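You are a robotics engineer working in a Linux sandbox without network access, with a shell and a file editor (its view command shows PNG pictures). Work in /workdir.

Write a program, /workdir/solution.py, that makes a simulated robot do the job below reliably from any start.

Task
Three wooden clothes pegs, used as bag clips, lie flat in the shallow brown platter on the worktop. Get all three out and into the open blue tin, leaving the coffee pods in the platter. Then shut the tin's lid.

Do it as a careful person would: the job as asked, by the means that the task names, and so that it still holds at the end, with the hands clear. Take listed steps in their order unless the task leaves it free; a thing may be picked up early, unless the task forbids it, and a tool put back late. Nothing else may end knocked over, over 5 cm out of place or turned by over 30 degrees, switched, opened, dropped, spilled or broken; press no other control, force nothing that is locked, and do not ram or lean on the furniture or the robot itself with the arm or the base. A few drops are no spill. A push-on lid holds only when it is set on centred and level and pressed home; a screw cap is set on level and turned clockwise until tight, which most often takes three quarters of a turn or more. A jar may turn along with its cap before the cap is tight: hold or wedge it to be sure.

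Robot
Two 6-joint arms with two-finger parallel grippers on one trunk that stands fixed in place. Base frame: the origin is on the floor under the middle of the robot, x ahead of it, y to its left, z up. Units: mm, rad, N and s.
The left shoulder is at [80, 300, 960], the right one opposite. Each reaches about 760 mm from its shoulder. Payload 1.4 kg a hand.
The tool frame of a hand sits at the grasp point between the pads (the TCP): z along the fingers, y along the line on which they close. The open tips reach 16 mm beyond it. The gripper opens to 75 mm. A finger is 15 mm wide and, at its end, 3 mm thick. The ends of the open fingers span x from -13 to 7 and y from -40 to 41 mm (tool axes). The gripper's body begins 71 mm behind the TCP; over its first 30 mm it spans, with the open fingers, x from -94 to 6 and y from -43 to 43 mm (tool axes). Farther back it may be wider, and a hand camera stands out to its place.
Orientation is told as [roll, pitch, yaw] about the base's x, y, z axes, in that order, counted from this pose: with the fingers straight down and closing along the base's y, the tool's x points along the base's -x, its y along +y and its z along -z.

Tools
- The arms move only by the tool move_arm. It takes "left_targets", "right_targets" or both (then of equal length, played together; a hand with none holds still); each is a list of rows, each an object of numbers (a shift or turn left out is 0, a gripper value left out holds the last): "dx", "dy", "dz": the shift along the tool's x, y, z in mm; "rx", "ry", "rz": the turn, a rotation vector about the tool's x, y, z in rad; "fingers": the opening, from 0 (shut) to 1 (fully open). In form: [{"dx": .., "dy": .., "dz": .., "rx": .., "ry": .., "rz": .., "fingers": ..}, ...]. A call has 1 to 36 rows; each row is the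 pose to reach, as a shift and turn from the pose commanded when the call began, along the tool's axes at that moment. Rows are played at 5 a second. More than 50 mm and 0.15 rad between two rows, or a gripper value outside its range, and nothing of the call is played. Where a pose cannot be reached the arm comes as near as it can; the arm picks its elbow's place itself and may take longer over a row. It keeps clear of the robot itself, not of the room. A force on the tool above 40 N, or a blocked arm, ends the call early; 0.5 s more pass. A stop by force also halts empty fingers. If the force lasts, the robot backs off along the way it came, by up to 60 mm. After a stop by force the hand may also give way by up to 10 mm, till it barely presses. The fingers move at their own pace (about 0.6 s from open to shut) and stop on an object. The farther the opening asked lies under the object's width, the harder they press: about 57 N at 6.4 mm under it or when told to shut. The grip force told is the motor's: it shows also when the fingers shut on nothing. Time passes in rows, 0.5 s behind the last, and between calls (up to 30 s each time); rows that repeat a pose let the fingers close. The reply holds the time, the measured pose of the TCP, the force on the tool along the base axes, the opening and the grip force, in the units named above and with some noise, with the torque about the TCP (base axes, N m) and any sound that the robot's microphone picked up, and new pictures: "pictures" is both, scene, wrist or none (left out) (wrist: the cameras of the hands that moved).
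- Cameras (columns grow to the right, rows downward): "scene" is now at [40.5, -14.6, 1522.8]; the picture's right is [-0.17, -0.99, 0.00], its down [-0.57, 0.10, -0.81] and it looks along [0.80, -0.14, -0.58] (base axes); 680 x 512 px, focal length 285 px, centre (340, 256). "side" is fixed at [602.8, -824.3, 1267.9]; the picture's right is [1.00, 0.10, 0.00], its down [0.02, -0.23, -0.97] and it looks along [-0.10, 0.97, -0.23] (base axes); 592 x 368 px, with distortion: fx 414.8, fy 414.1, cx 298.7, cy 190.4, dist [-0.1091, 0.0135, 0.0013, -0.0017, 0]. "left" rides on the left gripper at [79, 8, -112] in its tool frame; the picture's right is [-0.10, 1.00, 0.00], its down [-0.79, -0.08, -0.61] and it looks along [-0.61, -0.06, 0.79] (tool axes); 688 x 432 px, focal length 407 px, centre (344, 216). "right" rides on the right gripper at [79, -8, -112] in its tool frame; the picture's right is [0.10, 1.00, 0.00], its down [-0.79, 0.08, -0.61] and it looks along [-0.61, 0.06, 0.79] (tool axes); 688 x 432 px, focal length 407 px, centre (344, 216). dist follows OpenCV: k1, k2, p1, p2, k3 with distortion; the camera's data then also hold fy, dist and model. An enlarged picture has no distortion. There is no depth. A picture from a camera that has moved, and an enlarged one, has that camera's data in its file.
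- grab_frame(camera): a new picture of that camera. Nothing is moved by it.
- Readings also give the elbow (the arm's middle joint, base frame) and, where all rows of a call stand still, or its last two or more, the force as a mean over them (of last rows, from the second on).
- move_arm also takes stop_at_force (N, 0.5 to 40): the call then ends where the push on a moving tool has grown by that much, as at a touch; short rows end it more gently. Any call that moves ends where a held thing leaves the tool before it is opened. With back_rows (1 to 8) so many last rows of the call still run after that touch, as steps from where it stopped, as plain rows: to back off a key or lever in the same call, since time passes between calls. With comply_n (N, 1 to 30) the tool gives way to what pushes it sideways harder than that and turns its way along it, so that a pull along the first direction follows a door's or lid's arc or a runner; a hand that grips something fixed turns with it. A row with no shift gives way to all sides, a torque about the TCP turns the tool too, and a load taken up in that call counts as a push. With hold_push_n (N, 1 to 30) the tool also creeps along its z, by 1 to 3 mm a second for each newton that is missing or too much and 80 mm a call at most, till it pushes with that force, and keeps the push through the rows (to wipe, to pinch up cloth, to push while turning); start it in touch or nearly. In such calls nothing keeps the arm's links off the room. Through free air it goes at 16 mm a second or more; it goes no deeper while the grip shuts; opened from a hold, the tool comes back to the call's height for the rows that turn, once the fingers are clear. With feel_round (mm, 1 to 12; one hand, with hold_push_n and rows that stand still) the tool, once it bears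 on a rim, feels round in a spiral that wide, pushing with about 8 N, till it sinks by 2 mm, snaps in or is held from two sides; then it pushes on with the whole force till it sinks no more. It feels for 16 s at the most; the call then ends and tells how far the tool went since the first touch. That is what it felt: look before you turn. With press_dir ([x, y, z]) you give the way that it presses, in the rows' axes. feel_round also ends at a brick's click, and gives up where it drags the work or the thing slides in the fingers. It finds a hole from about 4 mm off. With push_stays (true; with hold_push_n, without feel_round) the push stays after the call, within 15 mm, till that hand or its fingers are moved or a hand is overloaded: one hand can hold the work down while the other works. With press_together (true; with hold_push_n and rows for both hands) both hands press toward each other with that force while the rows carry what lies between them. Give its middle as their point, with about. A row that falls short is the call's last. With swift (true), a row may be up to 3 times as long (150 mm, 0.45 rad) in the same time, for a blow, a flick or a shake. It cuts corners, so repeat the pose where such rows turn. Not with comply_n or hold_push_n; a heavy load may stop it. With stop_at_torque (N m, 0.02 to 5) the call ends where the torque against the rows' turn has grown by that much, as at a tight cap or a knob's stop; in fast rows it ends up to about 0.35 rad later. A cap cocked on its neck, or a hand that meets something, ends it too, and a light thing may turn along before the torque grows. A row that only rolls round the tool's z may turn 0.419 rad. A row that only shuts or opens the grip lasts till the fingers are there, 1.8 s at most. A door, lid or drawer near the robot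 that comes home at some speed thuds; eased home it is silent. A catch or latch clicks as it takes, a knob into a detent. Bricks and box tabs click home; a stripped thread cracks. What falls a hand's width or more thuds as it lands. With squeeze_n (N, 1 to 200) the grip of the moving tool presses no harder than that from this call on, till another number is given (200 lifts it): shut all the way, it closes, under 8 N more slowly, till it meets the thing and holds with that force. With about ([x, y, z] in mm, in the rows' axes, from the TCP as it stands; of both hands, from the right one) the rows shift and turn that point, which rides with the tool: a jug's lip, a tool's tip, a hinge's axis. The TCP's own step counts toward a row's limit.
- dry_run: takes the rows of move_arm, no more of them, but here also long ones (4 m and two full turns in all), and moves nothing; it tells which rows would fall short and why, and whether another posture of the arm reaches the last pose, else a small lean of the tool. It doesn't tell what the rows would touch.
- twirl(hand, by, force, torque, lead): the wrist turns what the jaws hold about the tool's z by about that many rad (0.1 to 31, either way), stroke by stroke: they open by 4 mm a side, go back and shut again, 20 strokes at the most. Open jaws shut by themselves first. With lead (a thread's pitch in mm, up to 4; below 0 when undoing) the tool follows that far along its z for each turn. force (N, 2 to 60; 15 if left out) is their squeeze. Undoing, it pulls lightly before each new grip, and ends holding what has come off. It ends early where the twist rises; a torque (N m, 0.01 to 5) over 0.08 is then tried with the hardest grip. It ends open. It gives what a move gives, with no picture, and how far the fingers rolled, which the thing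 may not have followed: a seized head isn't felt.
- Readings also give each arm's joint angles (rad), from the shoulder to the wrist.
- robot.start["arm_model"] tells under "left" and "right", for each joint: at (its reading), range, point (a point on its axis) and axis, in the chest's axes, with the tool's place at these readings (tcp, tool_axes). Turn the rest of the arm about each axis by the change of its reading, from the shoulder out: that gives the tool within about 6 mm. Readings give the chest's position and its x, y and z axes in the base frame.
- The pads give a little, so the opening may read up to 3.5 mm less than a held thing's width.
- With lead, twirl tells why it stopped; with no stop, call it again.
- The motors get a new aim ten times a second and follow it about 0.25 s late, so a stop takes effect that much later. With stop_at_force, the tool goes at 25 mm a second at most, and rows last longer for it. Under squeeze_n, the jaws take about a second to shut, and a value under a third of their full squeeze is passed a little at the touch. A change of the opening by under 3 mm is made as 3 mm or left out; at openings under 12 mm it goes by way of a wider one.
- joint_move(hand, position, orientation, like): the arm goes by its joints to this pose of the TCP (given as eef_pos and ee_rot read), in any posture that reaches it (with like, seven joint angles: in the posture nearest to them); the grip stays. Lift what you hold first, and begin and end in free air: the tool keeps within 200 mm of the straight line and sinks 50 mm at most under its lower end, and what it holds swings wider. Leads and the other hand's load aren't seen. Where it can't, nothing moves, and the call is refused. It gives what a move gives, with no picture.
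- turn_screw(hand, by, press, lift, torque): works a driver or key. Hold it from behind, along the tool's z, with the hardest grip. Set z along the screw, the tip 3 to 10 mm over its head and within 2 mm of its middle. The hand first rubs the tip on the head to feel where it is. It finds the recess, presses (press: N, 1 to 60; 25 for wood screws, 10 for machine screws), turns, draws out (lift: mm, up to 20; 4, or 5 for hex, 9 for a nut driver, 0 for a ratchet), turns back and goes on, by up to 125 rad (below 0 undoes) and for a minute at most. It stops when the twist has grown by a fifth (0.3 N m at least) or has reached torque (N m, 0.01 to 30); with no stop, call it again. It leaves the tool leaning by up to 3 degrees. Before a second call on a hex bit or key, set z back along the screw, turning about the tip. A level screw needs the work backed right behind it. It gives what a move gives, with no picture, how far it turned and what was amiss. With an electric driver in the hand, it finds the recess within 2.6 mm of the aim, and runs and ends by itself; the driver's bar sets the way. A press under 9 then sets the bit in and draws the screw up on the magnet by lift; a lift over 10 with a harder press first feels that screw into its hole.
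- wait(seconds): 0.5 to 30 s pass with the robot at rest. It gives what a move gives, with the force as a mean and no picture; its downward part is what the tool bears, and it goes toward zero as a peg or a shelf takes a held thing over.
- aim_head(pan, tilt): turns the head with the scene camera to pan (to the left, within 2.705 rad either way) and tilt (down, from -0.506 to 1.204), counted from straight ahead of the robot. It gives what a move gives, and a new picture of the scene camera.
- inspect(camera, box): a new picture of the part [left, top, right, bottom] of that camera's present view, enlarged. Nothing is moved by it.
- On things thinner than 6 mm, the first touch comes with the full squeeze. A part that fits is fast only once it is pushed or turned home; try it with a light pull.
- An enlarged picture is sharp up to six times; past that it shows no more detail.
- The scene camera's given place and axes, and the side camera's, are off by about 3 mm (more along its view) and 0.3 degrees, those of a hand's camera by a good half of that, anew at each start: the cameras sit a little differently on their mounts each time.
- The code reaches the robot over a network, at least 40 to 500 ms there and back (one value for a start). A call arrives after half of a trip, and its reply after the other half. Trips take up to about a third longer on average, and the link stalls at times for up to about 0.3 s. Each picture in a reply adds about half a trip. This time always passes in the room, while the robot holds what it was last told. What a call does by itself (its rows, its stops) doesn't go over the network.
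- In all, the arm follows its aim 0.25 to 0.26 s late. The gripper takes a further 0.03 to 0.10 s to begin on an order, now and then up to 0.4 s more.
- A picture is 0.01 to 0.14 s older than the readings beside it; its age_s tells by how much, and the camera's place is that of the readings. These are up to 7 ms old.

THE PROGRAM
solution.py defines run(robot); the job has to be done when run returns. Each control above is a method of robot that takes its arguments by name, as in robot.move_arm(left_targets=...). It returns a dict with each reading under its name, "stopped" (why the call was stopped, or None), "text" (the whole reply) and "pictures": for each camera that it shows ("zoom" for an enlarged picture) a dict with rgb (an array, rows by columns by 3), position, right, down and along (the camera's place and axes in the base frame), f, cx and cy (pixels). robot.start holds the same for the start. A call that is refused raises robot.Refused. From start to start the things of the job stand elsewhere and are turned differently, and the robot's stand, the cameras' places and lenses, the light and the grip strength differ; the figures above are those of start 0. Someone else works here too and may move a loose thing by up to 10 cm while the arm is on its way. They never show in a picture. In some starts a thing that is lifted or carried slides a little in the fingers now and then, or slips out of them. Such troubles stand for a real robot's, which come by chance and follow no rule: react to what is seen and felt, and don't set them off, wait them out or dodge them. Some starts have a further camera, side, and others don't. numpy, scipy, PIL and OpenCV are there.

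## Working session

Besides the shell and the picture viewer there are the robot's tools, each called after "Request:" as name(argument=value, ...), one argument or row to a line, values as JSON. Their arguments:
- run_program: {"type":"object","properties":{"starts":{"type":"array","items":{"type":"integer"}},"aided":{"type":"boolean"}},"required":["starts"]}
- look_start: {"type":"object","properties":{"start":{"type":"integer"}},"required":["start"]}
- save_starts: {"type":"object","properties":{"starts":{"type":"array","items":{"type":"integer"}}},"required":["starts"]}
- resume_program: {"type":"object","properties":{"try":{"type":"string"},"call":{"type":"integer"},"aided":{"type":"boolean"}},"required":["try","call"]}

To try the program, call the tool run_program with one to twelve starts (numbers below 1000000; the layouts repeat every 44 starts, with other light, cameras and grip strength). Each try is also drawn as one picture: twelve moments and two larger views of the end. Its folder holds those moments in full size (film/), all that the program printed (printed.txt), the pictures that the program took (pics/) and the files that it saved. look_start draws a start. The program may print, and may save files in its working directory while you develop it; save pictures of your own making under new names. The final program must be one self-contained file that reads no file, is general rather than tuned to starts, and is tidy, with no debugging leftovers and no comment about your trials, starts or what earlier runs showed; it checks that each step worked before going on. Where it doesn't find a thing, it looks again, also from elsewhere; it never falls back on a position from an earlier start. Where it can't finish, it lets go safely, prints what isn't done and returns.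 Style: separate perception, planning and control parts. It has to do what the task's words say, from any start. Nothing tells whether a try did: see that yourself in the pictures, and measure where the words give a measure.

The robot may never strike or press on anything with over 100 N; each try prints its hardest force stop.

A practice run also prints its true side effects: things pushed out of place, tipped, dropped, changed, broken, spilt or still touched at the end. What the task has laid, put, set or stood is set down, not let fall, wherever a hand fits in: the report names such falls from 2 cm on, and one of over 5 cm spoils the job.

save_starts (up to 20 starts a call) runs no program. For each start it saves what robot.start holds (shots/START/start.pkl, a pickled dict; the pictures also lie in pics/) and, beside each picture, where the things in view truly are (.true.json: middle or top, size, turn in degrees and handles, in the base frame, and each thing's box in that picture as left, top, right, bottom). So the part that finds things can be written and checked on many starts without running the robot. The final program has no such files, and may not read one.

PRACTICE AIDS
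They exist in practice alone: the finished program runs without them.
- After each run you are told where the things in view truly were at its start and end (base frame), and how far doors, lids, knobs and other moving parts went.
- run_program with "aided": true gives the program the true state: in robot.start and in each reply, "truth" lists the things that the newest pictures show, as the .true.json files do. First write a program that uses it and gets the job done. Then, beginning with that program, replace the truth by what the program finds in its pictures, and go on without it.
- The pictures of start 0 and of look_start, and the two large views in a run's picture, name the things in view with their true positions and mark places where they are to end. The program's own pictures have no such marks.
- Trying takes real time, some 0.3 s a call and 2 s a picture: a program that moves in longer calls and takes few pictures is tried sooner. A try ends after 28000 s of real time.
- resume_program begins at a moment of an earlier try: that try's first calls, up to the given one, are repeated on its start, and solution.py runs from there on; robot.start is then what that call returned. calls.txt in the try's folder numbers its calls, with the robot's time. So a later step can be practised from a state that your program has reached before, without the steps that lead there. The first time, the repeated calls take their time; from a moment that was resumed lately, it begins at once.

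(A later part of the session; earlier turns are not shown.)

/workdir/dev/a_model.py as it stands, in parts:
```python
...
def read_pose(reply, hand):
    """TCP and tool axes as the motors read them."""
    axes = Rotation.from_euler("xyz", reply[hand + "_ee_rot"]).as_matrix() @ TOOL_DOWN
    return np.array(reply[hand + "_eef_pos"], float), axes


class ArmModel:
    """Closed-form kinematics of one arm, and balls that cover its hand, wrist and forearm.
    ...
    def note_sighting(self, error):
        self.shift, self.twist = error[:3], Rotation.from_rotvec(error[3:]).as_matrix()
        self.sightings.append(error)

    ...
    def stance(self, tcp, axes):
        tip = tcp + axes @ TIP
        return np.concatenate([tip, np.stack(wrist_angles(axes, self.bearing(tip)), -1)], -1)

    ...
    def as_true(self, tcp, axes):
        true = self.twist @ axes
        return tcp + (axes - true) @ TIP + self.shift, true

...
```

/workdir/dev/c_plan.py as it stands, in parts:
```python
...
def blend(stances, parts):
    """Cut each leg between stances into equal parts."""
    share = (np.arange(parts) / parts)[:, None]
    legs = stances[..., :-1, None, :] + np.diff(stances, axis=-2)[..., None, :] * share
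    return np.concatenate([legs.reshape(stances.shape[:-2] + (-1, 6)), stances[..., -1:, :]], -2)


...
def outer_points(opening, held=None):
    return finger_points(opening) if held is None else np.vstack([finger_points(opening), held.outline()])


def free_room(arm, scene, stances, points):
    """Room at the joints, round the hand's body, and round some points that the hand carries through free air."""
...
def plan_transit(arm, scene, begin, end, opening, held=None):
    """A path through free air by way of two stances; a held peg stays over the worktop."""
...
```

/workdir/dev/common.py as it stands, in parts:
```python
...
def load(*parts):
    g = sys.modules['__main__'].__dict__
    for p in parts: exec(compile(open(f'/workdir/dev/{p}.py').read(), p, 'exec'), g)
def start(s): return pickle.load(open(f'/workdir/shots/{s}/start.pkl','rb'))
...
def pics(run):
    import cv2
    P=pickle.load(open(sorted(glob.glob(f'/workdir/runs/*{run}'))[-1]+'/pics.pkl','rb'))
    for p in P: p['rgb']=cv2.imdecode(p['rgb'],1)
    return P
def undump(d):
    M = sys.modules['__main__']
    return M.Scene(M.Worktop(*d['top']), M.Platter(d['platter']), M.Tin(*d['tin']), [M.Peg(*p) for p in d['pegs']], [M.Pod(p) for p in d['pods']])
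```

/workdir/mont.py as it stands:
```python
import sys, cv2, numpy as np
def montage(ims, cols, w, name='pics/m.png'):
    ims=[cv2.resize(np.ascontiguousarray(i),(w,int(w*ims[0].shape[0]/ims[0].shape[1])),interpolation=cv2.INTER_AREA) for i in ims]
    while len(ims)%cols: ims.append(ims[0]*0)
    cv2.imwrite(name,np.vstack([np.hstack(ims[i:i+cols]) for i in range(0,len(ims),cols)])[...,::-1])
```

```bash
cd /workdir && cat dev/b_see.py
```

```text
# =============================================================================
# Perception
# =============================================================================

WORKTOP_COLOUR = np.array([190.0, 165.0, 150.0])
WORK_AREA = np.array([(250.0, -650.0), (1050.0, 650.0)])    # the part of the worktop's plane that is searched


class View:
    """A picture, its camera, and a mask of the pixels that nothing is known to cover."""

    def __init__(self, picture, white=None):
        self.rgb = cv2.GaussianBlur(np.asarray(picture["rgb"], np.float32), (0, 0), 0.7)
        self.position = np.array(picture["position"], float)
        self.axes = np.array([picture[name] for name in ("right", "down", "along")], float).T
        self.focal = float(picture["f"])
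        self.middle = np.array([picture["cx"], picture["cy"]]) - 0.5
        self.open = np.ones(self.rgb.shape[:2], bool)
        self.white = worktop_colour(self) if white is None else white     # the worktop's colour to this camera

    def correct(self, tip, error):
        """Move the camera along with the hand that carries it."""
        shift, twist = error[:3], Rotation.from_rotvec(error[3:]).as_matrix()
        self.position, self.axes = tip + shift + twist @ (self.position - tip), twist @ self.axes

    def project(self, points):
        local = (points - self.position) @ self.axes
        return self.middle + self.focal * local[..., :2] / np.maximum(local[..., 2:], 15.0)

    def at_height(self, pixel, height):
        """Where a pixel's ray meets a level plane."""
        ray = self.axes @ np.append((pixel - self.middle) / self.focal, 1.0)
        return (self.position + ray * (height - self.position[2]) / min(ray[2], -0.01))[:2]

    def silhouette(self, outlines, shrink=1):
        """Mask of convex things, each given by points round it."""
        mask = np.zeros(np.floor_divide(self.open.shape, shrink), np.uint8)
        for points in outlines:
            pixels = np.clip((self.project(points) + 0.5) / shrink - 0.5, -5e3, 5e3)
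            cv2.fillConvexPoly(mask, cv2.convexHull(np.round(pixels * 16).astype(np.int32)), 1, shift=4)
        return mask

    def hide(self, outlines, margin=0):
        self.open = self.open & ~cv2.dilate(self.silhouette(outlines), np.ones((2 * margin + 1,) * 2)).astype(bool)

    def shows(self, points):
        """For each point, whether it is in the picture and uncovered."""
        column, row = np.moveaxis(np.round(self.project(points)).astype(int), -1, 0)
        height, width = self.open.shape
        inside = (column >= 0) & (column < width) & (row >= 0) & (row < height)
        return inside & self.open[np.clip(row, 0, height - 1), np.clip(column, 0, width - 1)]

    def sample(self, layer, points):
        """A layer's values at a grid of points; NaN where they don't show."""
        pixels = self.project(points).astype(np.float32)
        values = cv2.remap(np.asarray(layer, np.float32), pixels, None, cv2.INTER_LINEAR)
        values[~self.shows(points)] = np.nan
        return values


class Evidence:
    """How much each pixel of a view speaks for (1) or against (-1) a kind of thing."""

    def __init__(self, view, layer, level, spread, shrink=1, least=-1.0):
        """The thing is where the layer exceeds the level; its edges lie half way up the layer's steps."""
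        self.view, self.shrink = view, shrink
        high, low = (ndimage.uniform_filter(pick(layer, 7), 5) for pick in (ndimage.maximum_filter, ndimage.minimum_filter))
        level = np.where((high > level) & (low < level) & (high - low > spread), (high + low) / 2, level)
        self.layer = np.clip((layer - level) / spread, least, 1.0) * view.open
        size = tuple(np.floor_divide(layer.shape[::-1], shrink))
        self.small = cv2.resize(self.layer.astype(np.float32), size, interpolation=cv2.INTER_AREA)

    def score(self, outlines):
        """Pixels for, less pixels against, within the things' silhouette."""
        return float(self.small[self.view.silhouette(outlines, self.shrink).view(bool)].sum()) * self.shrink ** 2

    def agreement(self, outlines):
        """From 0 (none) to 1: how well the evidence changes sides along the part of a silhouette that shows."""
        inside = self.view.silhouette(outlines)
        kernel = np.ones((2 * max(2, int(0.04 * np.sqrt(inside.sum()))) + 1,) * 2)
        inner, outer = (self.layer[band] for band in (inside > cv2.erode(inside, kernel), cv2.dilate(inside, kernel) > inside))
        return (inner.sum() / (np.abs(inner).sum() + 30.0) - outer.sum() / (np.abs(outer).sum() + 30.0)) / 2


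def climb(score, start, steps, finest=0.1):
    """Nelder-Mead search for the highest score."""
    simplex = np.vstack([np.zeros(len(steps)), np.eye(len(steps))])
    result = optimize.minimize(lambda x: -score(start + x * steps), simplex[0], method="Nelder-Mead",
                               options=dict(initial_simplex=simplex, xatol=finest, fatol=np.inf, maxfev=150 * len(steps)))
    return start + result.x * steps, -result.fun


def grid(low, high, step, height):
    """Level grid of points; rows go along x and columns along y."""
    x, y = np.meshgrid(*(np.arange(a, b, step) for a, b in zip(low, high)), indexing="ij")
    return np.stack([x, y, np.full(x.shape, height)], -1)


def blueness(rgb):
    return (rgb[..., 2] - rgb[..., 0]) / (rgb.sum(-1) + 25.0)


def blue_evidence(view, shrink):
    """The tin's paint. Its label, its depths and its sheen look grey, so only warm colours count fully against it."""
    layer = blueness(view.rgb)
    paint = np.percentile(layer[layer > 0.12], 60) if (layer > 0.12).sum() > 50 else 0.3
    least = -np.clip((blueness(view.white) + 0.1 - layer) / 0.07, 0.25, 1.0)
    enclosed = ndimage.binary_erosion(ndimage.binary_fill_holes(layer > 0.25 * paint), iterations=2)
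    layer = np.where(enclosed, np.maximum(layer, 0.5 * paint), np.minimum(layer, paint))
    return Evidence(view, layer, 0.25 * paint, 0.25 * paint, shrink, least)


def fit_tin(evidence, tin, steps=(8.0, 8.0, 0.15, 0.15), finest=0.03):
    def made(x):
        return Tin(x[:2], wrap(x[2]), Tin.LID_OPEN if x[3] > np.pi / 2 else max(x[3], 0.0))    # past upright it falls open

    x, score = climb(lambda x: evidence.score(made(x).outlines()[:2]), np.array([*tin.xy, tin.yaw, tin.lid]), np.array(steps), finest)
    return made(x), score


def blue_places(view):
    """Places in the work area where a blue patch is large enough to be the tin, largest first."""
    count, _, stats, centres = cv2.connectedComponentsWithStats((blue_evidence(view, 1).layer > 0).astype(np.uint8))
    places = []
    for index in 1 + np.argsort(-stats[1:, cv2.CC_STAT_AREA]):
        xy = view.at_height(centres[index], Tin.RIM - 30.0)
        size = np.sqrt(stats[index, cv2.CC_STAT_AREA]) * np.linalg.norm(np.append(xy, Tin.RIM) - view.position) / view.focal
        if size > 45.0 and (xy > WORK_AREA[0]).all() and (xy < WORK_AREA[1]).all():
            places.append(xy)
    return places


def find_tin(view, before=None):
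    """The tin, whichever way it is turned, or None."""
    places = blue_places(view)
    if not places:
        return None
    coarse = blue_evidence(view, 4 if view.focal > 500 else 1)
    seeds = [Tin(xy, yaw, lid) for xy in places[:2] for yaw in np.arange(8) * np.pi / 4 for lid in (Tin.LID_OPEN, 0.4)]
    fits = sorted((fit_tin(coarse, seed, (20.0, 20.0, 0.3, 0.1), 0.2) for seed in seeds), key=lambda fit: -fit[1])
    fine = blue_evidence(view, 2 if view.focal > 500 else 1)
    tin, _ = max((fit_tin(fine, tin) for tin, _ in fits[:3]), key=lambda fit: fit[1])
    if before is not None and tin.lid < 0.2:
        tin, _ = fit_tin(fine, replace(tin, yaw=before.yaw), (3.0, 3.0, 0.05, 0.05))
    DBG['tin'] = fine.agreement(tin.outlines()[:2])
    return tin if fine.agreement(tin.outlines()[:2]) > 0.42 else None


def moved_tin(view, before):
    """The tin if a view, which may show only part of it, has it clearly elsewhere than before; or else None."""
    evidence = blue_evidence(view, 2)
    score = evidence.score(before.outlines()[:2])
    DBG['moved'] = [round(score / max(1.0, hinge(evidence.layer).sum()), 2), round(hinge(evidence.layer).sum())]
    if score > 0.75 * hinge(evidence.layer).sum():
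        return None
    tin = find_tin(view, before)
    if tin is None or np.linalg.norm(tin.xy - before.xy) < 12.0 or score > 0.8 * evidence.score(tin.outlines()[:2]):
        return None
    return tin


def worktop_colour(view, worktop=None):
    """The commonest light colour of the work area, or of its free strip once that is known."""
    points = grid(*WORK_AREA, 4.0, WORKTOP_Z)
    colours = view.sample(view.rgb, points)
    usable = np.isfinite(colours[..., 0])
    if worktop is not None:
        usable &= np.abs(worktop.depth(points) / Worktop.FREE_STRIP - 0.5) < 0.4
    if usable.sum() < 100:
        return WORKTOP_COLOUR
    colours = colours[usable]
    low, high = np.percentile(colours[:, 1], (60, 90))
    return np.median(colours[(colours[:, 1] >= low) & (colours[:, 1] <= high)], 0)


def rim_contrast(view, layer, outline, gap):
    """Mean rise of a layer outward across a round outline, over `gap` pixels; a covered part counts for a little."""
    pixels = view.project(outline)
    normals = (np.roll(pixels, 1, 0) - np.roll(pixels, -1, 0)) @ np.array([[0.0, 1.0], [-1.0, 0.0]])
    normals *= np.sign((normals * (pixels - pixels.mean(0))).sum()) / np.linalg.norm(normals, axis=1, keepdims=True)
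    inner, outer = cv2.remap(layer, (pixels + gap / 2 * np.array([-normals, normals])).astype(np.float32), None, cv2.INTER_LINEAR)
    return np.where(view.shows(outline), np.tanh((outer - inner) / 0.5), 0.3).mean()


def lightness(view):
    return np.log(view.rgb[..., 0] + view.rgb[..., 1] + 20.0)


def platter_place(view):
    """Where the work area looks most like a dark disc with a light surround."""
    step = 4.0
    points = grid(WORK_AREA[0] - 200.0, WORK_AREA[1] + 200.0, step, Platter.RIM)
    dark = np.nan_to_num(np.clip(3.0 - 6.7 * view.sample(view.rgb[..., 0], points) / worktop_colour(view)[0], -1.0, 1.0))
    radius = np.linalg.norm(grid((-180.0, -180.0), (181.0, 181.0), step, 0.0), axis=-1) - Platter.RADIUS
    disc, inner, outer = (cv2.filter2D(dark, -1, (ring / ring.sum()).astype(np.float32))
                          for ring in (radius < -20.0, np.abs(radius + 11.0) < 9.0, np.abs(radius - 11.0) < 9.0))
    within = ((points[..., :2] > WORK_AREA[0]) & (points[..., :2] < WORK_AREA[1])).all(-1)
    response = np.where(within, 0.5 * disc + inner - outer, -np.inf)
    DBG['place'] = response.max()
    return points[np.unravel_index(np.argmax(response), response.shape)][:2]


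def find_platter(view, near):
    """The platter, whose middle is within a few centimetres of a place, or None."""
    layer = cv2.GaussianBlur(lightness(view), (0, 0), 1.0)
    gap = 5.0 * view.focal / np.linalg.norm(np.append(near, Platter.RIM) - view.position)
    xy = max(grid(near - 39.0, near + 40.0, 3.0, 0.0)[..., :2].reshape(-1, 2),
             key=lambda xy: rim_contrast(view, layer, Platter(xy).outline(), gap))
    xy, contrast = climb(lambda xy: rim_contrast(view, layer, Platter(xy).outline(), gap), xy, np.full(2, 2.0))
    shown = view.shows(Platter(xy).outline()).mean()
    DBG['platter'] = (contrast, shown)
    return Platter(xy) if contrast > 0.42 and shown > 0.35 else None


def find_worktop(view, platter):
    """The front edge: the first long line before the platter below which the light top ends."""
    underside = WORKTOP_Z - 30.0
    layer = np.log(view.rgb[..., 1] + view.rgb[..., 2] + 20.0)
    depths, spans = np.arange(-480.0, -Platter.RADIUS, 2.0), np.arange(-500.0, 500.0, 8.0)

    def steps(angle):
        points = (np.append(platter.xy, underside) + depths[:, None, None] * heading(angle)
                  + spans[:, None] * heading(angle + np.pi / 2))
        values = view.sample(layer, points)
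        return np.nan_to_num(np.clip(values[4:] - values[:-4], -0.4, 0.4)).mean(1)

    angle = max(np.radians(np.arange(-70.0, 71.0, 1.0)), key=lambda angle: steps(angle).max())
    angle = max(angle + np.radians(np.arange(-1.0, 1.1, 0.2)), key=lambda angle: steps(angle).max())
    rise = steps(angle)
    lines = np.flatnonzero((rise == ndimage.maximum_filter(rise, 15)) & (rise > max(0.1, 0.6 * rise.max())))
    DBG['edge'] = [(depths[i + 2], round(float(rise[i]), 2)) for i in np.flatnonzero((rise == ndimage.maximum_filter(rise, 15)) & (rise > 0.04))]
    return Worktop(heading(angle)[:2], platter.xy @ heading(angle)[:2] + depths[lines[-1] + 2]) if len(lines) else None


def wood_layer(view):
    """High where a pixel is both light and orange, as the pegs are."""
    red, green, blue = np.moveaxis(view.rgb * (view.white[1] / view.white).astype(np.float32), -1, 0)
    return np.minimum(3.0 * (red - blue), 1.5 * green)


def peaks(response, points, least, apart):
    """Indices of a map's highest places, best first and well apart."""
    response, found = np.nan_to_num(response, nan=-np.inf), []
    while response.max() > least:
        found.append(np.unravel_index(np.argmax(response), response.shape))
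        response = np.where(apart(points - points[found[-1]], found[-1]), response, -np.inf)
    return found


def masked_means(values, kernels):
    """Means of a map under each kernel; NaN where more than a little of it is covered."""
    shown = np.isfinite(values).astype(np.float32)
    values, means = np.nan_to_num(values), []
    for kernel in kernels:
        kernel = (kernel / kernel.sum()).astype(np.float32)
        share, total = (cv2.filter2D(part, -1, kernel, borderType=cv2.BORDER_CONSTANT) for part in (shown, values))
        means.append(np.where(share > 0.85, total / np.maximum(share, 0.85), np.nan))
    return means


def peg_evidence(view, pegs):
    """Evidence for pegs that lie about where they are expected: half way from their ground to their wood."""
    layer = wood_layer(view)
    inside = view.silhouette([peg.outline() for peg in pegs])
    near = cv2.dilate(inside, np.ones((31, 31))).view(bool) & view.open
    ground, wood = np.percentile(layer[near], (25, 96)) if near.any() else (0.0, 200.0)
    spread = max(wood - ground, 30.0)
    return Evidence(view, layer, ground + 0.5 * spread, 0.25 * spread)


def find_pegs(view, platter, allowed, low, high, least):
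    """Pegs that show whole between two corners: bars that are more like wood than all round them."""
    step = 1.5
    points = grid(low, high, step, 0.0)
    points[..., 2] = platter.surface(points) + 1.6 * Peg.HALF[2]
    values = np.log(hinge(view.sample(wood_layer(view), points)) + 40.0)
    offsets, yaws, responses = grid((-51.0, -51.0), (52.0, 52.0), step, 0.0), np.arange(24) * np.pi / 24, []
    for yaw in yaws:
        along, across = offsets @ heading(yaw), offsets @ heading(yaw + np.pi / 2)
        parts = [(np.abs(along - middle) < length) & (np.abs(across - side) < 4.0) for middle, side, length in
                 [(-22, 0, 11), (0, 0, 11), (22, 0, 11), (0, -16, 32), (0, 16, 32), (-46, 0, 5), (46, 0, 5)]]
        means = masked_means(values, parts)
        responses.append(0.5 * (np.min(means[:3], 0) + np.mean(means[:3], 0))
                         - 0.7 * np.max(means[3:5], 0) - 0.3 * np.max(means[5:], 0))
    responses = np.nan_to_num(responses, nan=-1.0)
    best, response = yaws[responses.argmax(0)], np.where(allowed(points), responses.max(0), -1.0)

    def apart(shifts, index):
        return (np.abs(shifts @ heading(best[index])) > 55.0) | (np.abs(shifts @ heading(best[index] + np.pi / 2)) > 11.0)

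    found = peaks(response, points, least, apart)[:PEG_COUNT]
    DBG['pegs'] = [response[index] for index in found]
    return [fit_peg(view, platter, points[index][:2], best[index]) for index in found]


def fit_peg(view, platter, xy, yaw, flips=(0.0, np.pi)):
    evidence = peg_evidence(view, [platter.lying_peg(xy, yaw)])
    fits = [climb(lambda x: evidence.score(platter.lying_peg(x[:2], x[2]).faces()), np.append(xy, yaw + flip),
                  np.array([3.0, 3.0, 0.06])) for flip in flips]
    x, _ = max(fits, key=lambda fit: fit[1])
    return platter.lying_peg(x[:2], x[2])


def find_pods(view, platter):
    """Pods in the platter: dull orange discs with a clear edge."""
    step = 1.5
    points = grid(platter.xy - Platter.RADIUS, platter.xy + Platter.RADIUS, step, Pod.TOP)
    values = np.log(hinge(view.sample(wood_layer(view), points)) + 15.0)
    offsets = grid((-30.0, -30.0), (31.0, 31.0), step, 0.0)
    edge = np.linalg.norm(offsets, axis=-1) - Pod.RADIUS
    sector = np.floor(np.arctan2(offsets[..., 1], offsets[..., 0]) / (np.pi / 4)) % 8
    inner, outer = (np.array(masked_means(values, [(np.abs(edge - middle) < 1.8) & (sector == k) for k in range(8)]))
                    for middle in (-3.0, 3.0))
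    response = np.tanh((inner - outer) / 0.2).mean(0) - 2.0 * inner.std(0)
    response[platter.radius_of(points) > Platter.FLAT_RADIUS + 15.0] = np.nan
    found = peaks(response, points, 0.55, lambda shifts, _: np.linalg.norm(shifts, axis=-1) > 1.8 * Pod.RADIUS)
    DBG['pods'] = [response[index] for index in found]
    return [Pod(points[index][:2]) for index in found]


def sight_hand(tip, score, earlier):
    """The hand's error (shift and rotation vector) that makes its camera's picture agree best with the scene.

    score takes a function that brings points of the scene into the frame of the reading.
    The error is expected near those of earlier sightings.
    """
    usual = np.array([7.0, 7.0, 8.0, 0.045, 0.045, 0.045]) * (0.7 if earlier else 1.0)
    expected = np.median(earlier, 0) if earlier else np.zeros(6)

    def loss(x):
        error = expected + x * usual
        twist = Rotation.from_rotvec(error[3:]).as_matrix()
        return 60.0 * x @ x - score(lambda points: tip + (points - tip - error[:3]) @ twist)

    random = np.random.default_rng(0)
    results = [optimize.differential_evolution(loss, [(-3.6, 3.6)] * 6, init=random.normal(scale=spread, size=(45, 6)), maxiter=55,
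                                               tol=0.0, recombination=0.9, polish=False, seed=0) for spread in (0.7, 1.7)]
    DBG['sight'] = [round(-r.fun) for r in results]
    return expected + min(results, key=lambda result: result.fun).x * usual


def tin_score(view, tin):
    evidence, outlines = blue_evidence(view, 2), tin.outlines()[:2]
    return lambda bring: evidence.score([bring(points) for points in outlines])


def platter_score(view, scene):
    """Agreement of a picture with the platter's rim, the pods and the pegs."""
    light, wood = (cv2.GaussianBlur(layer, (0, 0), 1.5) for layer in (lightness(view), -np.log(hinge(wood_layer(view)) + 15.0)))
    evidence = peg_evidence(view, scene.pegs) if scene.pegs else None
    faces, rim, pods = [face for peg in scene.pegs for face in peg.faces()], scene.platter.outline(), [pod.outline() for pod in scene.pods]

    def score(bring):
        return (3000.0 * rim_contrast(view, light, bring(rim), 6.0)
                + sum(400.0 * rim_contrast(view, wood, bring(pod), 5.0) for pod in pods)
                + (evidence.score([bring(face) for face in faces]) if faces else 0.0))
    return score


def hand_outlines(tcp, axes, opening):
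    """The two fingers and the gripper's body, as its own camera sees them."""
    points = finger_points(opening)
    parts = [np.vstack([side, side * (1.0, 0.0, 1.0) + (0.0, sign * opening / 2, 0.0)])
             for sign in (-1.0, 1.0) for side in [points[points[:, 1] * sign > 0.0]]]
    body = np.array([(x, y, z) for x in (-100.0, 10.0) for y in (-62.0, 62.0) for z in (-85.0, -58.0)])
    return [carried(part, tcp, axes) for part in (*parts, body)]


def arm_outlines(arm, tcp, axes, opening):
    """The hand, its camera and the forearm, as the head camera sees them."""
    corners = np.array([(x, y, z) for x in (-1, 0, 1) for y in (-1, 0, 1) for z in (-1, 0, 1) if x or y or z])
    shells = (arm.posture(tcp, axes)[1][:, None]
              + arm.radii[:, None, None] * corners / np.linalg.norm(corners, axis=1, keepdims=True))
    return hand_outlines(tcp, axes, opening) + [shells[part].reshape(-1, 3) for part in arm.parts]


def confirm_peg(view, platter, peg):
    """The peg as a close view shows it, or None if it doesn't lie about there."""
    seen = fit_peg(view, platter, peg.centre[:2], peg.yaw, (0.0,))
    agreement = peg_evidence(view, [seen]).agreement(seen.faces())
    log('  confirm', round(agreement, 2), seen.centre - peg.centre)
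    return seen if agreement > 0.3 and np.linalg.norm(seen.centre - peg.centre) < 15.0 else None


def updated(scene, view, in_platter):
    """The scene with the small things that a view shows, in the platter or else on the worktop; hidden ones are kept."""
    platter = scene.platter

    def within(points):
        if in_platter:
            return platter.radius_of(points) < Platter.RADIUS - 15.0
        return ((platter.radius_of(points) > Platter.RADIUS) & (scene.worktop.depth(points) > -10.0)
                & (scene.worktop.depth(points) < Worktop.FREE_STRIP))

    reach = Platter.RADIUS + 40.0 if in_platter else 420.0
    pegs = find_pegs(view, platter, within, platter.xy - reach, platter.xy + reach, 0.42 if in_platter else 0.3)
    if pegs: log('   found', in_platter, np.round(np.array(DBG['pegs'], float), 2).tolist())
    pegs += [old for old in scene.pegs if all(np.linalg.norm(old.centre - new.centre) > 18.0 for new in pegs)
             and not (within(old.centre) and view.shows(old.centre + (old.outline() - old.centre) * 1.5).all())]
    pods = find_pods(view, platter) if in_platter else []
    pods += [old for old in scene.pods if all(np.linalg.norm(old.xy - new.xy) > Pod.RADIUS for new in pods)
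             and not (in_platter and view.shows(old.outline() + 0.4 * (old.outline() - old.outline().mean(0))).all())]
    return replace(scene, pegs=pegs, pods=pods)


def blind_spot(scene, views, in_platter):
    """Middle of the patch of the platter, or of the worktop round the tin, that the views miss; None if there is none."""
    points = grid(scene.platter.xy - 400.0, scene.platter.xy + 400.0, 10.0, 0.0)
    points[..., 2] = scene.platter.surface(points) + Peg.HALF[2]
    radius, depth, gap = scene.platter.radius_of(points), scene.worktop.depth(points), scene.tin.plan_distance(points)
    if in_platter:
        patch = radius < Platter.FLAT_RADIUS + 20.0
    else:
        patch = (radius > Platter.RADIUS) & (depth > 0.0) & (depth < Worktop.FREE_STRIP) & (gap > 0.0) & (gap < 200.0)
    patch &= ~np.any([view.shows(points) for view in views], 0)
    return points[patch].mean(0) if patch.any() else None
```

```bash
cd /workdir && cat f.sh pv.py ov.py; ./f.sh '015_start66' 'zzzz' 200; python3 pv.py 015_start66 | tr '\n' ';' | cut -c1-2500
```

```text
#!/bin/bash
# f.sh run-glob exclude-pattern
cd /workdir; for d in $(ls -d runs/$1); do echo "## $d"; grep -vE "${2:-^\$}" $d/log.txt | sed -E 's/\.0([], ])/\1/g; s/\. / /g; s/\.\]/]/g; s/ +/ /g; s/array//g; s/\[ /[/g; s/ \]/]/g' | cut -c1-${3:-150}; done
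import sys,pickle,cv2,numpy as np,glob
# pv.py run [indices]  -> list or montage
d=sorted(glob.glob(f'runs/*{sys.argv[1]}'))[-1]; P=pickle.load(open(d+'/pics.pkl','rb'))
if len(sys.argv)==2: print(d,' '.join(f"{i}:{p['cam'][0]}{p['t']:.0f}" for i,p in enumerate(P))); sys.exit()
ims=[]
for i in map(int,sys.argv[2:]):
    im=cv2.imdecode(P[i]['rgb'],1)[...,::-1]; im=cv2.resize(im,(560,int(560*im.shape[0]/im.shape[1]))); c=np.zeros((420,560,3),np.uint8); c[:im.shape[0]]=im[:420]
    cv2.putText(c,f"{i} {P[i]['cam']} {P[i]['t']:.0f}s",(5,18),0,0.6,(0,255,255),2); ims.append(c)
n=min(3,len(ims)) if len(ims)!=4 else 2
while len(ims)%n: ims.append(np.zeros_like(ims[0]))
cv2.imwrite('pics/m.png',np.vstack([np.hstack(ims[i:i+n]) for i in range(0,len(ims),n)]))
import sys; sys.path.insert(0,'dev')
from common import *
from mont import montage
load('a_model','b_see','c_plan')
# ov.py run:i[:r] ...  overlay of the believed scene (using the hand error as of the next picture)
ims=[]; C={}
for a in sys.argv[2:]:
    r,i,*o=a.split(':'); i=int(i); P=C.setdefault(r,None) or pics(r); C[r]=P; p=P[i]; im=p['rgb'].copy()
    d=p['scene'] or next(q['scene'] for q in P if q['scene'])
    if not o:
        sc=undump(d); v=View(p,np.ones(3))
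        if p['cam'] in('left','right'):
            tcp,ax=read_pose(p['reply'],p['cam']); v.correct(tcp+ax@TIP,(P[min(i+1,len(P)-1)]['scene']['err'][p['cam']] or [np.zeros(6)])[-1])
        for pts in sc.tin.outlines()+[sc.platter.outline()]+[q.outline() for q in sc.pods]+[x for q in sc.pegs for x in q.faces()]:
            cv2.polylines(im,[cv2.convexHull(np.round(np.clip(v.project(pts),-5e3,5e3)).astype(np.int32))],True,(0,255,0))
        e=np.append(sc.worktop.inward*sc.worktop.edge,WORKTOP_Z)+np.outer(np.linspace(-400,400,9),np.append(sc.worktop.along,0))
        if p['cam']=='scene': cv2.polylines(im,[np.round(v.project(e)).astype(np.int32)],False,(255,0,255))
    im=cv2.resize(im,(680,int(680*im.shape[0]/im.shape[1]))); c=np.zeros((480,680,3),np.uint8); c[:im.shape[0]]=im[:480]
    cv2.putText(c,f"{r[-7:]} {i} {p['cam']} {p['t']:.0f}s",(5,22),0,0.7,(255,255,0),2); ims.append(c)
n=int(sys.argv[1]); montage(ims,n,min(680,1560//n))
## runs/015_start66
8 found True [0.73]
8 lookout right [719.6 15.1 894] True 24 [584.3 -76.9 1102.9 0.8 -0.1 -1.6]
19 sight platter [-3 -4 -0] [1.4 0.1 -0.3] 0.53 [2449, 2449]
19 found True [0.99, 0.97]
30 scene [574 35.7] -163 105 [805.3 17] [[749, 1], [753, 41], [780, -52]] 3 stowed 0
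30 option [('tin', ([-0.6, 168])), ('platter', ([-95 , -0.3]))] [('l', 88, 31), ('l', 8, 40), ('l', 5, 67)]
30 option [('tin', ([-0.6, 168])), ('platter', ([-135 , -0.5]))] [('l', 13, 30), ('l', 2, 39), ('l', 1, 71)]
30 slide tin [-0.6 168] left True 19 [4 -1 0 -0.1]
30 viewpoint True 1 [10.5 6.9 -37.1 -0 0 -0]
45 sight tin [-2 2 -8] [-0.1 3.4 -1.6] 0.88 [24127, 24132]
67 pinch 7.6 [1.6 -0.5 2.1]
80 slid [-0 2.1 -2.9]
98 found True [0.71, 0.71, 0.7]
98 scene [573.7 203.6] -162 105 [806.1 17.3] [[780, -52], [751, 41], [756, 1]] 3 stowed 0
98 option [('platter', ([-95 , -0.3]))] [('l', 5, 36), ('l', 1, 36), ('l', 65, 31)]
98 option [('platter', ([-95 , -0.3]))] [('l', 5, 36), ('l', 1, 36), ('l', 65, 31)]
98 option [('platter', ([-135 , -0.5]))] [('l', 1, 37), ('l', 1, 38), ('l', 12, 31)]
98 slide platter [-135 -0.5] left True 0 [12 1 -0 0]
98 viewpoint True 1 [-25.9 -2.2 7.6 0 0 -0]
122 sight platter [-2 4 -14] [1.4 4.2 -1] 0.43 [1946, 1956]
149 pinch 0 [6.5 7.7 15.4]
163 slid [-0.7 1.1 -0.3]
182 found True [0.71, 0.7, 0.7]
182 scene [645.7 130.9] -157 105 [809.9 16.9] [[754, 42], [781, -51], [751, 3]] 3 stowed 0
182 option [('tin', ([-57.2, 83.8])), ('platter', ([-95 , -0.3]))] [('l', 3, 37), ('l', 46, 35), ('l', 1, 38)]
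182 slide tin [-57.2 83.8] left True 9 [4 -1 0 -0]
182 viewpoint True 3 [-6.8 24.2 -40.2 -0.1 0 -0]
197 sight tin [-1 3 -7] [0.8 3.7 -3.1] 0.86 [13718, 13732]
218 pinch 7.6 [1.3 -0.7 1.1]
228 slid [0.4 1.5 -1.4]
245 found True [0.72, 0.71, 0.71]
245 scene [590.7 214.7] -156 105 [809.6 16.8] [[781, -51], [756, 2], [755, 42]] 3 stowed 0
245 option [('platter', ([-95 , -0.3]))] [('l', 2, 37), ('l', 4, 37), ('l', 72, 32)]
245 option [('platter', ([-95 , -0.3]))] [('l', 2, 37), ('l', 4, 37), ('l', 72, 32)]
245 option [('platter', ([-135 , -0.5]))] [('l', 0, 37), ('l', 1, 37), ('l', 9, 37)]
245 slide platter [-135 -0.5] left True 0 [12 1 0 -0]
245 viewpoint True 0 [-2.3 -3.8 0.7 0 -0 0]
268 sight platter [2 5 -17] [1.4 3.6 -1.6] 0.47 [3331, 3314]
292 pinch 0 [7.4 3.3 12.3]
304 slid [-0.7 -0.3 1.5]
324 found True [0.73, 0.72, 0.7]
324 scene [590.1 214] -156 105 [827.1 16.3] [[771, 43], [794, -51], [766, 3]] 3 stowed 0
324 option [('platter', ([-135 , -0.5]))] [('l', 1, 38), ('l', 12, 35), ('l', 2, 39)]
324 slide platter [-135 -0.5] left True 0 [12 -1 0 -0]
324 viewpoint True 0 [-19.7 -3.3 1.8 0 0 -0]
344 sight platter [-1 -1 -16] [0.5 2.9 -1.4] 0.43 [2743, 2733]
368 pinch 6.5 [-0.5 -0.6 -2.3]
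380 slid [-1.3 -1.3 -3.3]
397 found True [0.96, 0.94, 0.74]
397 scene [590.5 214.3] -156 105 [691.5 24.8] [[666, -44], [642, 9], [636, 48]] 3 stowed 0
397 peg left [666.3 -43.9 891] -7 30 187 37
411 sight platter [3 2 -18] [2.2 2.6 -1.1] 0.42 [3086, 3085]
411 confirm 0.49 [0 0 0]
411 refit [0 0 0] 0 True 15 [-7.1 -0 1 -0 45.2 1]
425 touch True [2.8 -2.4 0.7]
428 grip 11.5
430 viewpoint True 3 [-29.3 42.3 26.5 -0 -0 -0.1]
435 sight tin [-3 -4 -7] [-1.5 3.4 -0.9] 0.88 [25919, 25918]
435 release True 174 drop 36
454 deep [-2.3 -0.4 -0.2] 11.2
466 found True [0.94, 0.74]
466 scene [589.3 218.1] -154 105 [691.6 24.9] [[634, 9], [636, 48]] 3 stowed 1
466 peg left [634.1 8.5 891] 0 1 220 38
478 sight platter [2 4 -17] [0.6 2.8 -1] 0.58 [3544, 3520]
478 confirm 0.6 [-0.1 -0 0]
478 refit [-0.1 -0 0] 0 True 1 [-0.3 0 0.8 0 37.5 0.8]
496 touch True [1.2 -0.6 -2.2]
498 grip 11.2
501 viewpoint True 4 [-51.1 53.2 36.2 -0 -0 0]
506 sight tin [-4 -5 -7] [-1.8 2.9 0.1] 0.89 [23319, 23345]
506 release True 244 drop 37
526 deep [-1 0 4] 11.2
541 found True [0.74]
541 scene [589.4 219.2] -155 105 [691.5 24.8] [[636, 48]] 3 stowed 2
541 peg left [635.8 48.4 891] 19 3 279 40
551 sight platter [-1 -1 -15] [0.5 3.1 -1.5] 0.65 [3211, 3211]
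551 confirm 0.69 [0.2 -0 0]
551 refit [0.2 -0 0] 0 True 3 [18.5 -0.1 0.7 -0 48.6 0.7]
564 touch True [-0.5 0.8 1.1]
567 grip 11.2
569 STOP 227 stopped in row 6 (left hand): the held thing left the tool; the commanded pose is now the measured one
571 Setback: the fingers did not get the peg
579 found True [0.85]
579 scene [589.6 219.1] -155 105 [688.2 25.9] [[636, 58]] 3 stowed 2
579 peg left [636 57.7 891] 0 0 294 41
589 sight platter [-1 -1 -14] [0.5 3.4 -1.4] 0.65 [3451, 3488]
589 confirm 0.69 [-4.4 0.5 0]
589 refit [-4.4 0.5 0] 0 True 0 [-0.1 -0.1 0.7 -0 31.6 0.7]
604 touch True [-0.5 0.1 -1.4]
606 grip 11.5
609 viewpoint True 5 [-59.8 66.6 6.9 -0 0 0]
614 sight tin [-2 -4 -9] [-1.6 3.2 -2.4] 0.93 [33213, 33211]
614 release True 251 drop 38
634 deep [-0 0.7 0.9] 11.2
650 scene [587.5 218.8] -155 105 [687.6 26.1] [] 4 stowed 3
650 slide platter [114.4 -7.5] left True 0 [12 -1 0 -0]
650 viewpoint True 0 [-18.7 -0.4 12.8 0 -0 0]
658 sight platter [-0 1 -16] [1 2.9 -1.4] 0.47 [1731, 1731]
678 pinch 6.5 [0.2 -1.3 0.2]
689 slid [0.9 -0.5 -0.1]
708 scene [587 219.1] -154 105 [802.9 25.9] [] 3 stowed 3
708 slide tin [55.3 -251.8] left True 18 [4 -1 0 -0]
708 viewpoint True 2 [11.2 10.2 -48.9 -0 0 -0]
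716 sight tin [-2 1 -8] [-0.6 3.6 -2.1] 0.83 [20063, 20065]
738 pinch 7.6 [1.5 -0.5 0.3]
757 slid [-0.7 -2.7 6.4]
762 ! 315 left hand out of reach, approached as far as the arm can: row 1 (row 1: the arm can't take that pose from this posture; short by 0 mm and 0.07 rad)
772 scene [655.2 -27.7] -156 105 [845 -11.4] [] 3 stowed 3
772 shut right True 113
779 viewpoint True 27 [-111 -68.5 113 -0 -0 0]
785 sight tin [-5 -4 4] [0.7 0.2 -1] 0.81 [19211, 19211]
802 touch True [6.9 3.8 8.5]
821 pressed True [5.5 2.6 5.2] pitch 0.87 10 [[70 -1 -1 6 1 1 -6 13 -0]]
831 scene [655.6 -27.1] -156 0 [845.7 -11.1] [] 3 stowed 3
The pegs are in the tin and its lid is shut.
runs/015_start66 0:s8 1:z8 2:z8 3:l8 4:r8 5:r19 6:z45 7:l45 8:z58 9:z67 10:z80 11:z88 12:s98 13:z98 14:z98 15:l122 16:z140 17:z149 18:z163 19:z172 20:s182 21:z182 22:z182 23:z197 24:l197 25:z210 26:z218 27:z228 28:z236 29:s245 30:z245 31:z245 32:l268 33:z283 34:z292 35:z304 36:z314 37:s324 38:z324 39:z324 40:l344 41:z359 42:z368 43:z380 44:z388 45:s397 46:z397 47:z397 48:l411 49:z435 50:l435 51:z442 52:s466 53:z466 54:z466 55:l478 56:z506 57:l506 58:z514 59:s541 60:z541 61:z541 62:l551 63:s579 64:z579 65:z579 66:l589 67:z614 68:l614 69:z623 70:s650 71:z650 72:z650 73:l658 74:z669 75:z678 76:z689 77:z697 78:s708 79:z708 80:z708 81:z716 82:l716 83:z729 84:z738 85:z757 86:z762 87:s772 88:z772 89:z772 90:z785 91:r785 92:z789 93:s831 94:z831 95:z831;
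```

```bash
cd /workdir && python3 pv.py 015_start66 16 17 18 33 34 35
```

```text
(no output)
```

View /workdir/pics/m.png

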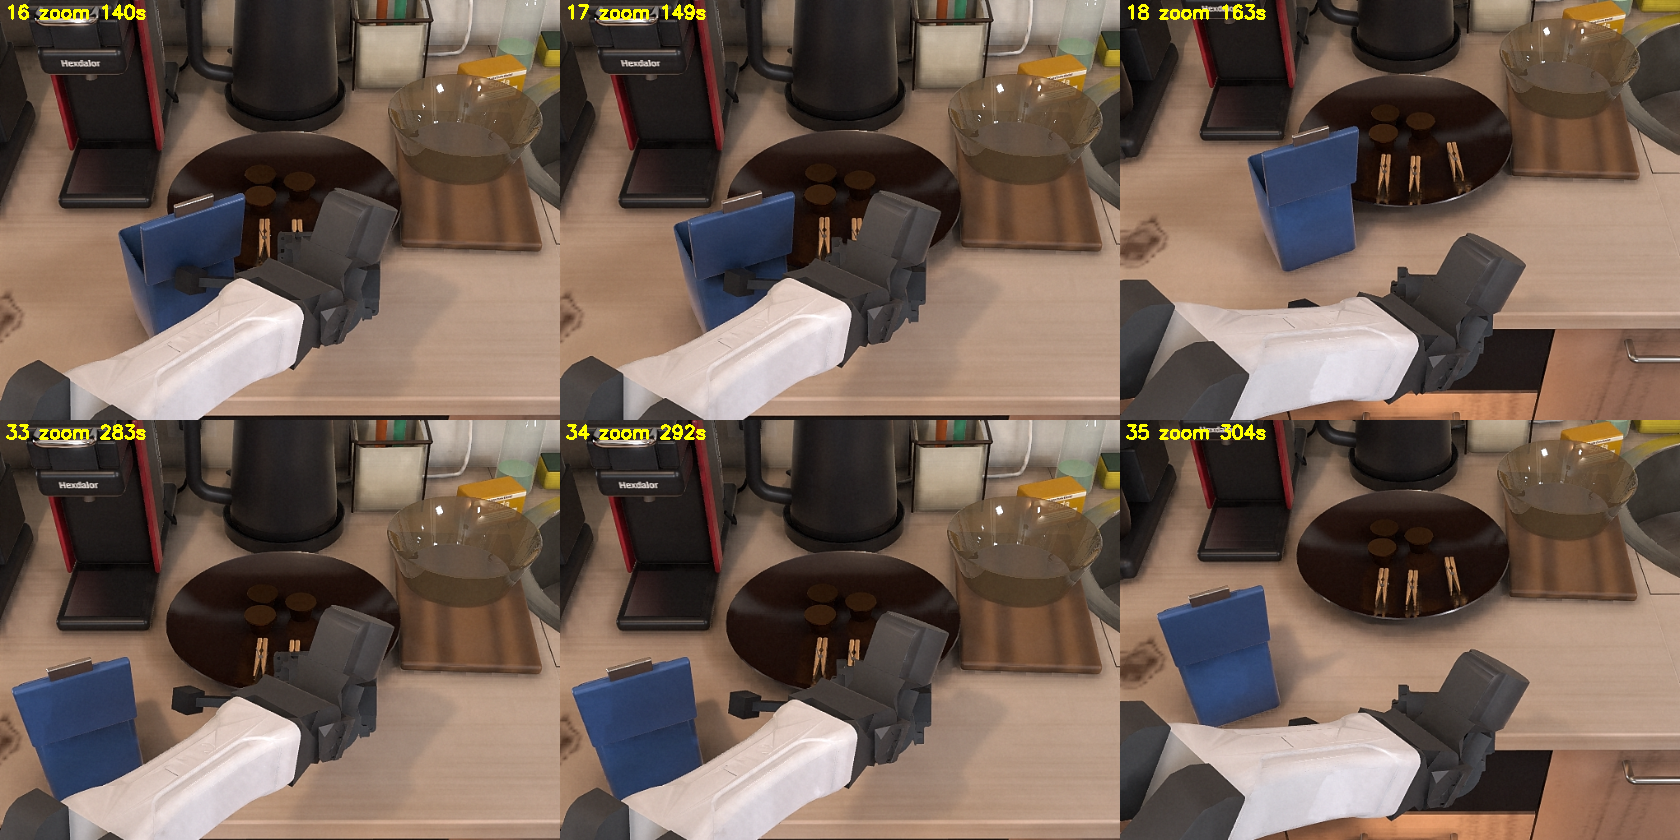

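```bash
cd /workdir && python3 ov.py 3 015_start66:15 015_start66:32 015_start66:40 015_start66:14 015_start66:41:r 015_start66:42:r
```

```text
(no output)
```

View /workdir/pics/m.png

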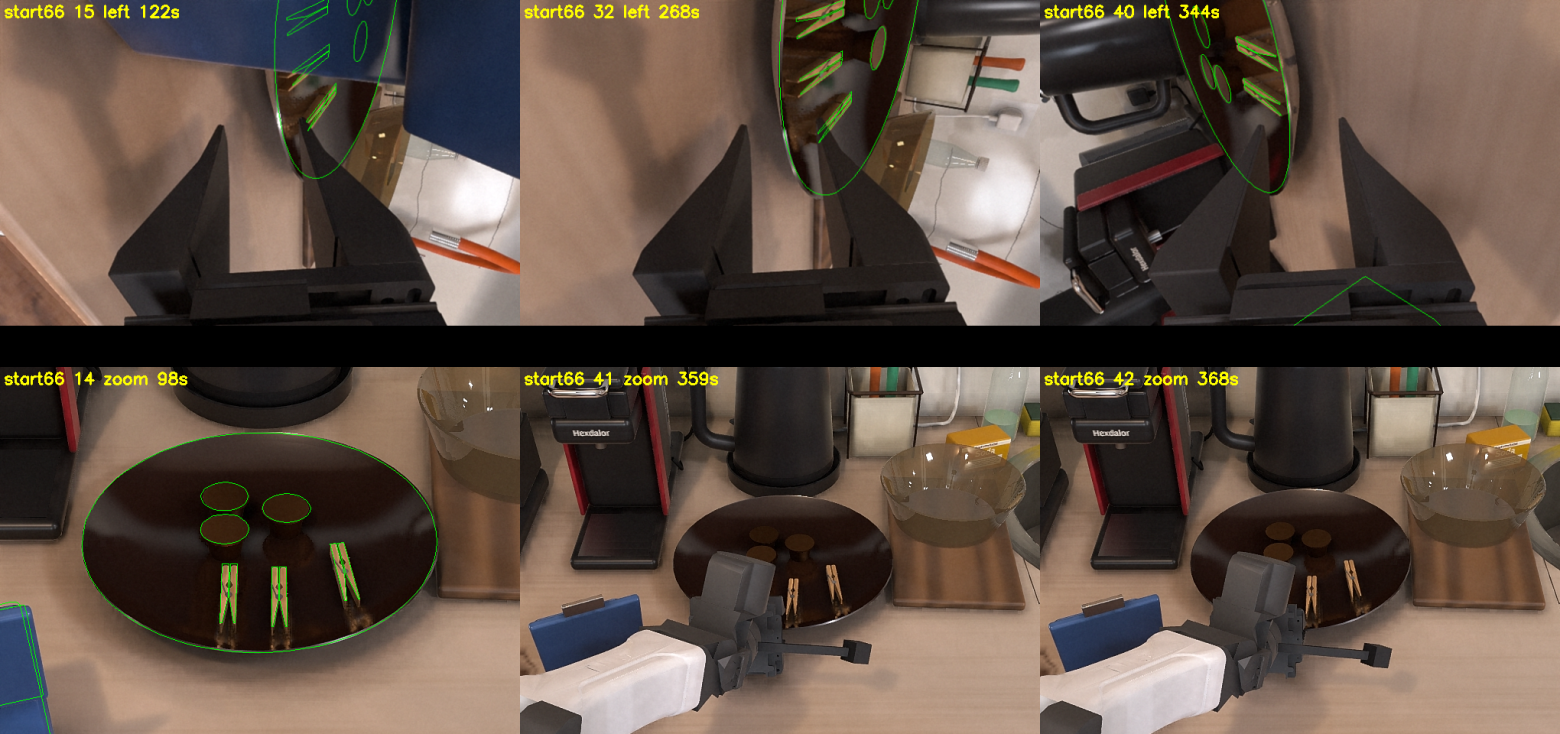

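```bash
cd /workdir && ls runs/015_start66 runs/015_start66/film; sed -n 1,75p runs/015_start66/calls.txt | cut -c1-170 | sed -n 38,60p; cat dev/common.py
```

```text
runs/015_start66:
calls.txt
film
film.png
log.txt
pics
pics.pkl
printed.txt
solution.py

runs/015_start66/film:
00_0s.png
01_52s.png
02_74s.png
03_130s.png
04_182s.png
05_268s.png
06_324s.png
07_442s.png
08_579s.png
09_708s.png
10_772s.png
11_833s.png
38 97.5 s aim_head
39 98.1 s inspect
40 99.2 s inspect
41 122.1 s move_arm
42 122.7 s grab_frame
43 129.9 s move_arm
44 131.0 s move_arm
45 132.5 s move_arm
46 134.1 s move_arm
47 136.8 s move_arm
48 138.3 s move_arm
49 139.8 s move_arm
50 140.3 s inspect
51 143.9 s move_arm
52 147.3 s move_arm
53 148.8 s move_arm
54 149.2 s inspect
55 151.6 s move_arm
56 153.4 s move_arm
57 155.7 s move_arm
58 157.2 s move_arm
59 159.4 s move_arm
60 161.0 s move_arm
import pickle, json, glob, os, time, sys
import numpy as np
np.set_printoptions(precision=2, suppress=True, linewidth=170)
def load(*parts):
    g = sys.modules['__main__'].__dict__
    for p in parts: exec(compile(open(f'/workdir/dev/{p}.py').read(), p, 'exec'), g)
def start(s): return pickle.load(open(f'/workdir/shots/{s}/start.pkl','rb'))
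def truth(s):
    T={}
    for f in glob.glob(f'/workdir/shots/{s}/pics/*.true.json'):
        for t in json.load(open(f))['things']: T[(t['name'],tuple(t['centre']))]=t
    return [T[k] for k in sorted(T)]
def true_scene(T, edge=275):
    M = sys.modules['__main__']
    pegs=[t for t in T if t['name']=='clothes peg']
    y0=min(t['yaw'] for t in pegs); R=M.turn(2,np.radians(y0))[:2,:2]
    third=max(pegs,key=lambda t:t['yaw']); P=np.array(third['centre'][:2])+R@[26,68]
    tin=[t for t in T if t['name']=='soda tin'][0]
    return M.Scene(M.Worktop(R[:,0],P@R[:,0]-edge), M.Platter(P), M.Tin(np.array(tin['centre'][:2]),np.radians(tin['yaw']+90),np.radians(105)),
       [M.Peg(np.array(t['centre']),M.turn(2,np.radians(t['yaw']))) for t in pegs],[M.Pod(P+R@d) for d in ([11,30],[40,-20],[57,30])])
DBG={}

def log(*a): print(*a)
def pics(run):
    import cv2
    P=pickle.load(open(sorted(glob.glob(f'/workdir/runs/*{run}'))[-1]+'/pics.pkl','rb'))
    for p in P: p['rgb']=cv2.imdecode(p['rgb'],1)
    return P
def undump(d):
    M = sys.modules['__main__']
    return M.Scene(M.Worktop(*d['top']), M.Platter(d['platter']), M.Tin(*d['tin']), [M.Peg(*p) for p in d['pegs']], [M.Pod(p) for p in d['pods']])
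```

```bash
cd /workdir && cat > t5.py <<'E'
import sys; sys.path.insert(0,'dev')
from common import *
load('a_model','b_see','c_plan')
P=pics('015_start66'); st=start(22) if os.path.exists('shots/22') else start(0)
arm=ArmModel(st,'left')
sc=undump(P[15]['scene'])
for e in P[15]['scene']['err']['left']: arm.note_sighting(e)
b=arm.stance(*arm.as_true(*read_pose(P[14]['reply'],'left'))); e=arm.stance(*arm.as_true(*read_pose(P[15]['reply'],'left')))
print(b,e)
p=plan_transit(arm,sc,b,e,34.0)
print(p.sound,p.cost); print(p.stances)
path=blend(p.stances,8)
j,body,outer=free_room(arm,sc,path,outer_points(34.))
for s,bb,o in zip(path,body,outer): print(s, bb.min().round(),bb.argmin(), o.min().round())
E
python3 t5.py; ls shots | head -50 | tr '\n' ' '
```

```text
[ 255.91  413.94 1029.73    0.35   -0.      0.  ] [613.16  16.55 940.42   0.95   0.4    1.29]
True 92.79709016717761
[[ 255.91  413.94 1029.73    0.35   -0.      0.  ]
 [ 374.    278.96 1000.28    0.56    0.13    0.39]
 [ 492.06  146.3   969.99    0.76    0.26    0.82]
 [ 613.16   16.55  940.42    0.95    0.4     1.29]]
[ 255.91  413.94 1029.73    0.35   -0.      0.  ] 54.0 15 100.0
[ 270.67  397.07 1026.05    0.38    0.01    0.05] 54.0 15 100.0
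[ 285.43  380.19 1022.37    0.4     0.03    0.1 ] 54.0 15 100.0
[ 300.2   363.32 1018.69    0.43    0.05    0.15] 54.0 15 100.0
[ 314.96  346.45 1015.01    0.46    0.06    0.19] 54.0 15 100.0
[ 329.72  329.58 1011.32    0.48    0.08    0.24] 54.0 15 100.0
[ 344.48  312.7  1007.64    0.51    0.1     0.29] 54.0 15 100.0
[ 359.24  295.83 1003.96    0.54    0.11    0.34] 54.0 15 98.0
[ 374.    278.96 1000.28    0.56    0.13    0.39] 54.0 15 85.0
[388.76 262.37 996.49   0.59   0.15   0.44] 54.0 15 66.0
[403.52 245.79 992.71   0.61   0.16   0.5 ] 54.0 15 55.0
[418.27 229.21 988.92   0.64   0.18   0.55] 54.0 15 43.0
[433.03 212.63 985.13   0.66   0.2    0.6 ] 54.0 15 40.0
[447.79 196.05 981.35   0.69   0.21   0.66] 54.0 15 38.0
[462.54 179.46 977.56   0.71   0.23   0.71] 54.0 15 38.0
[477.3  162.88 973.78   0.74   0.25   0.76] 54.0 15 36.0
[492.06 146.3  969.99   0.76   0.26   0.82] 54.0 15 30.0
[507.19 130.08 966.29   0.79   0.28   0.88] 53.0 7 24.0
[522.33 113.86 962.6    0.81   0.3    0.93] 50.0 11 20.0
[537.47  97.64 958.9    0.83   0.32   0.99] 47.0 11 28.0
[552.61  81.43 955.2    0.86   0.33   1.05] 52.0 11 41.0
[567.74  65.21 951.51   0.88   0.35   1.11] 48.0 21 55.0
[582.88  48.99 947.81   0.9    0.37   1.17] 39.0 21 51.0
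[598.02  32.77 944.11   0.93   0.38   1.23] 30.0 21 47.0
[613.16  16.55 940.42   0.95   0.4    1.29] 27.0 21 43.0
0 1 10 11 12 13 14 15 16 17 18 19 2 20 21 22 23 24 25 26 27 28 29 3 30 31 32 33 34 35 36 37 38 39 4 40 41 42 43 5 6 7 8 9 
```

```bash
cd /workdir && cat > solution.py <<'E'
def run(robot):
    robot.wait(seconds=0.5)
E
```

```text
(no output)
```

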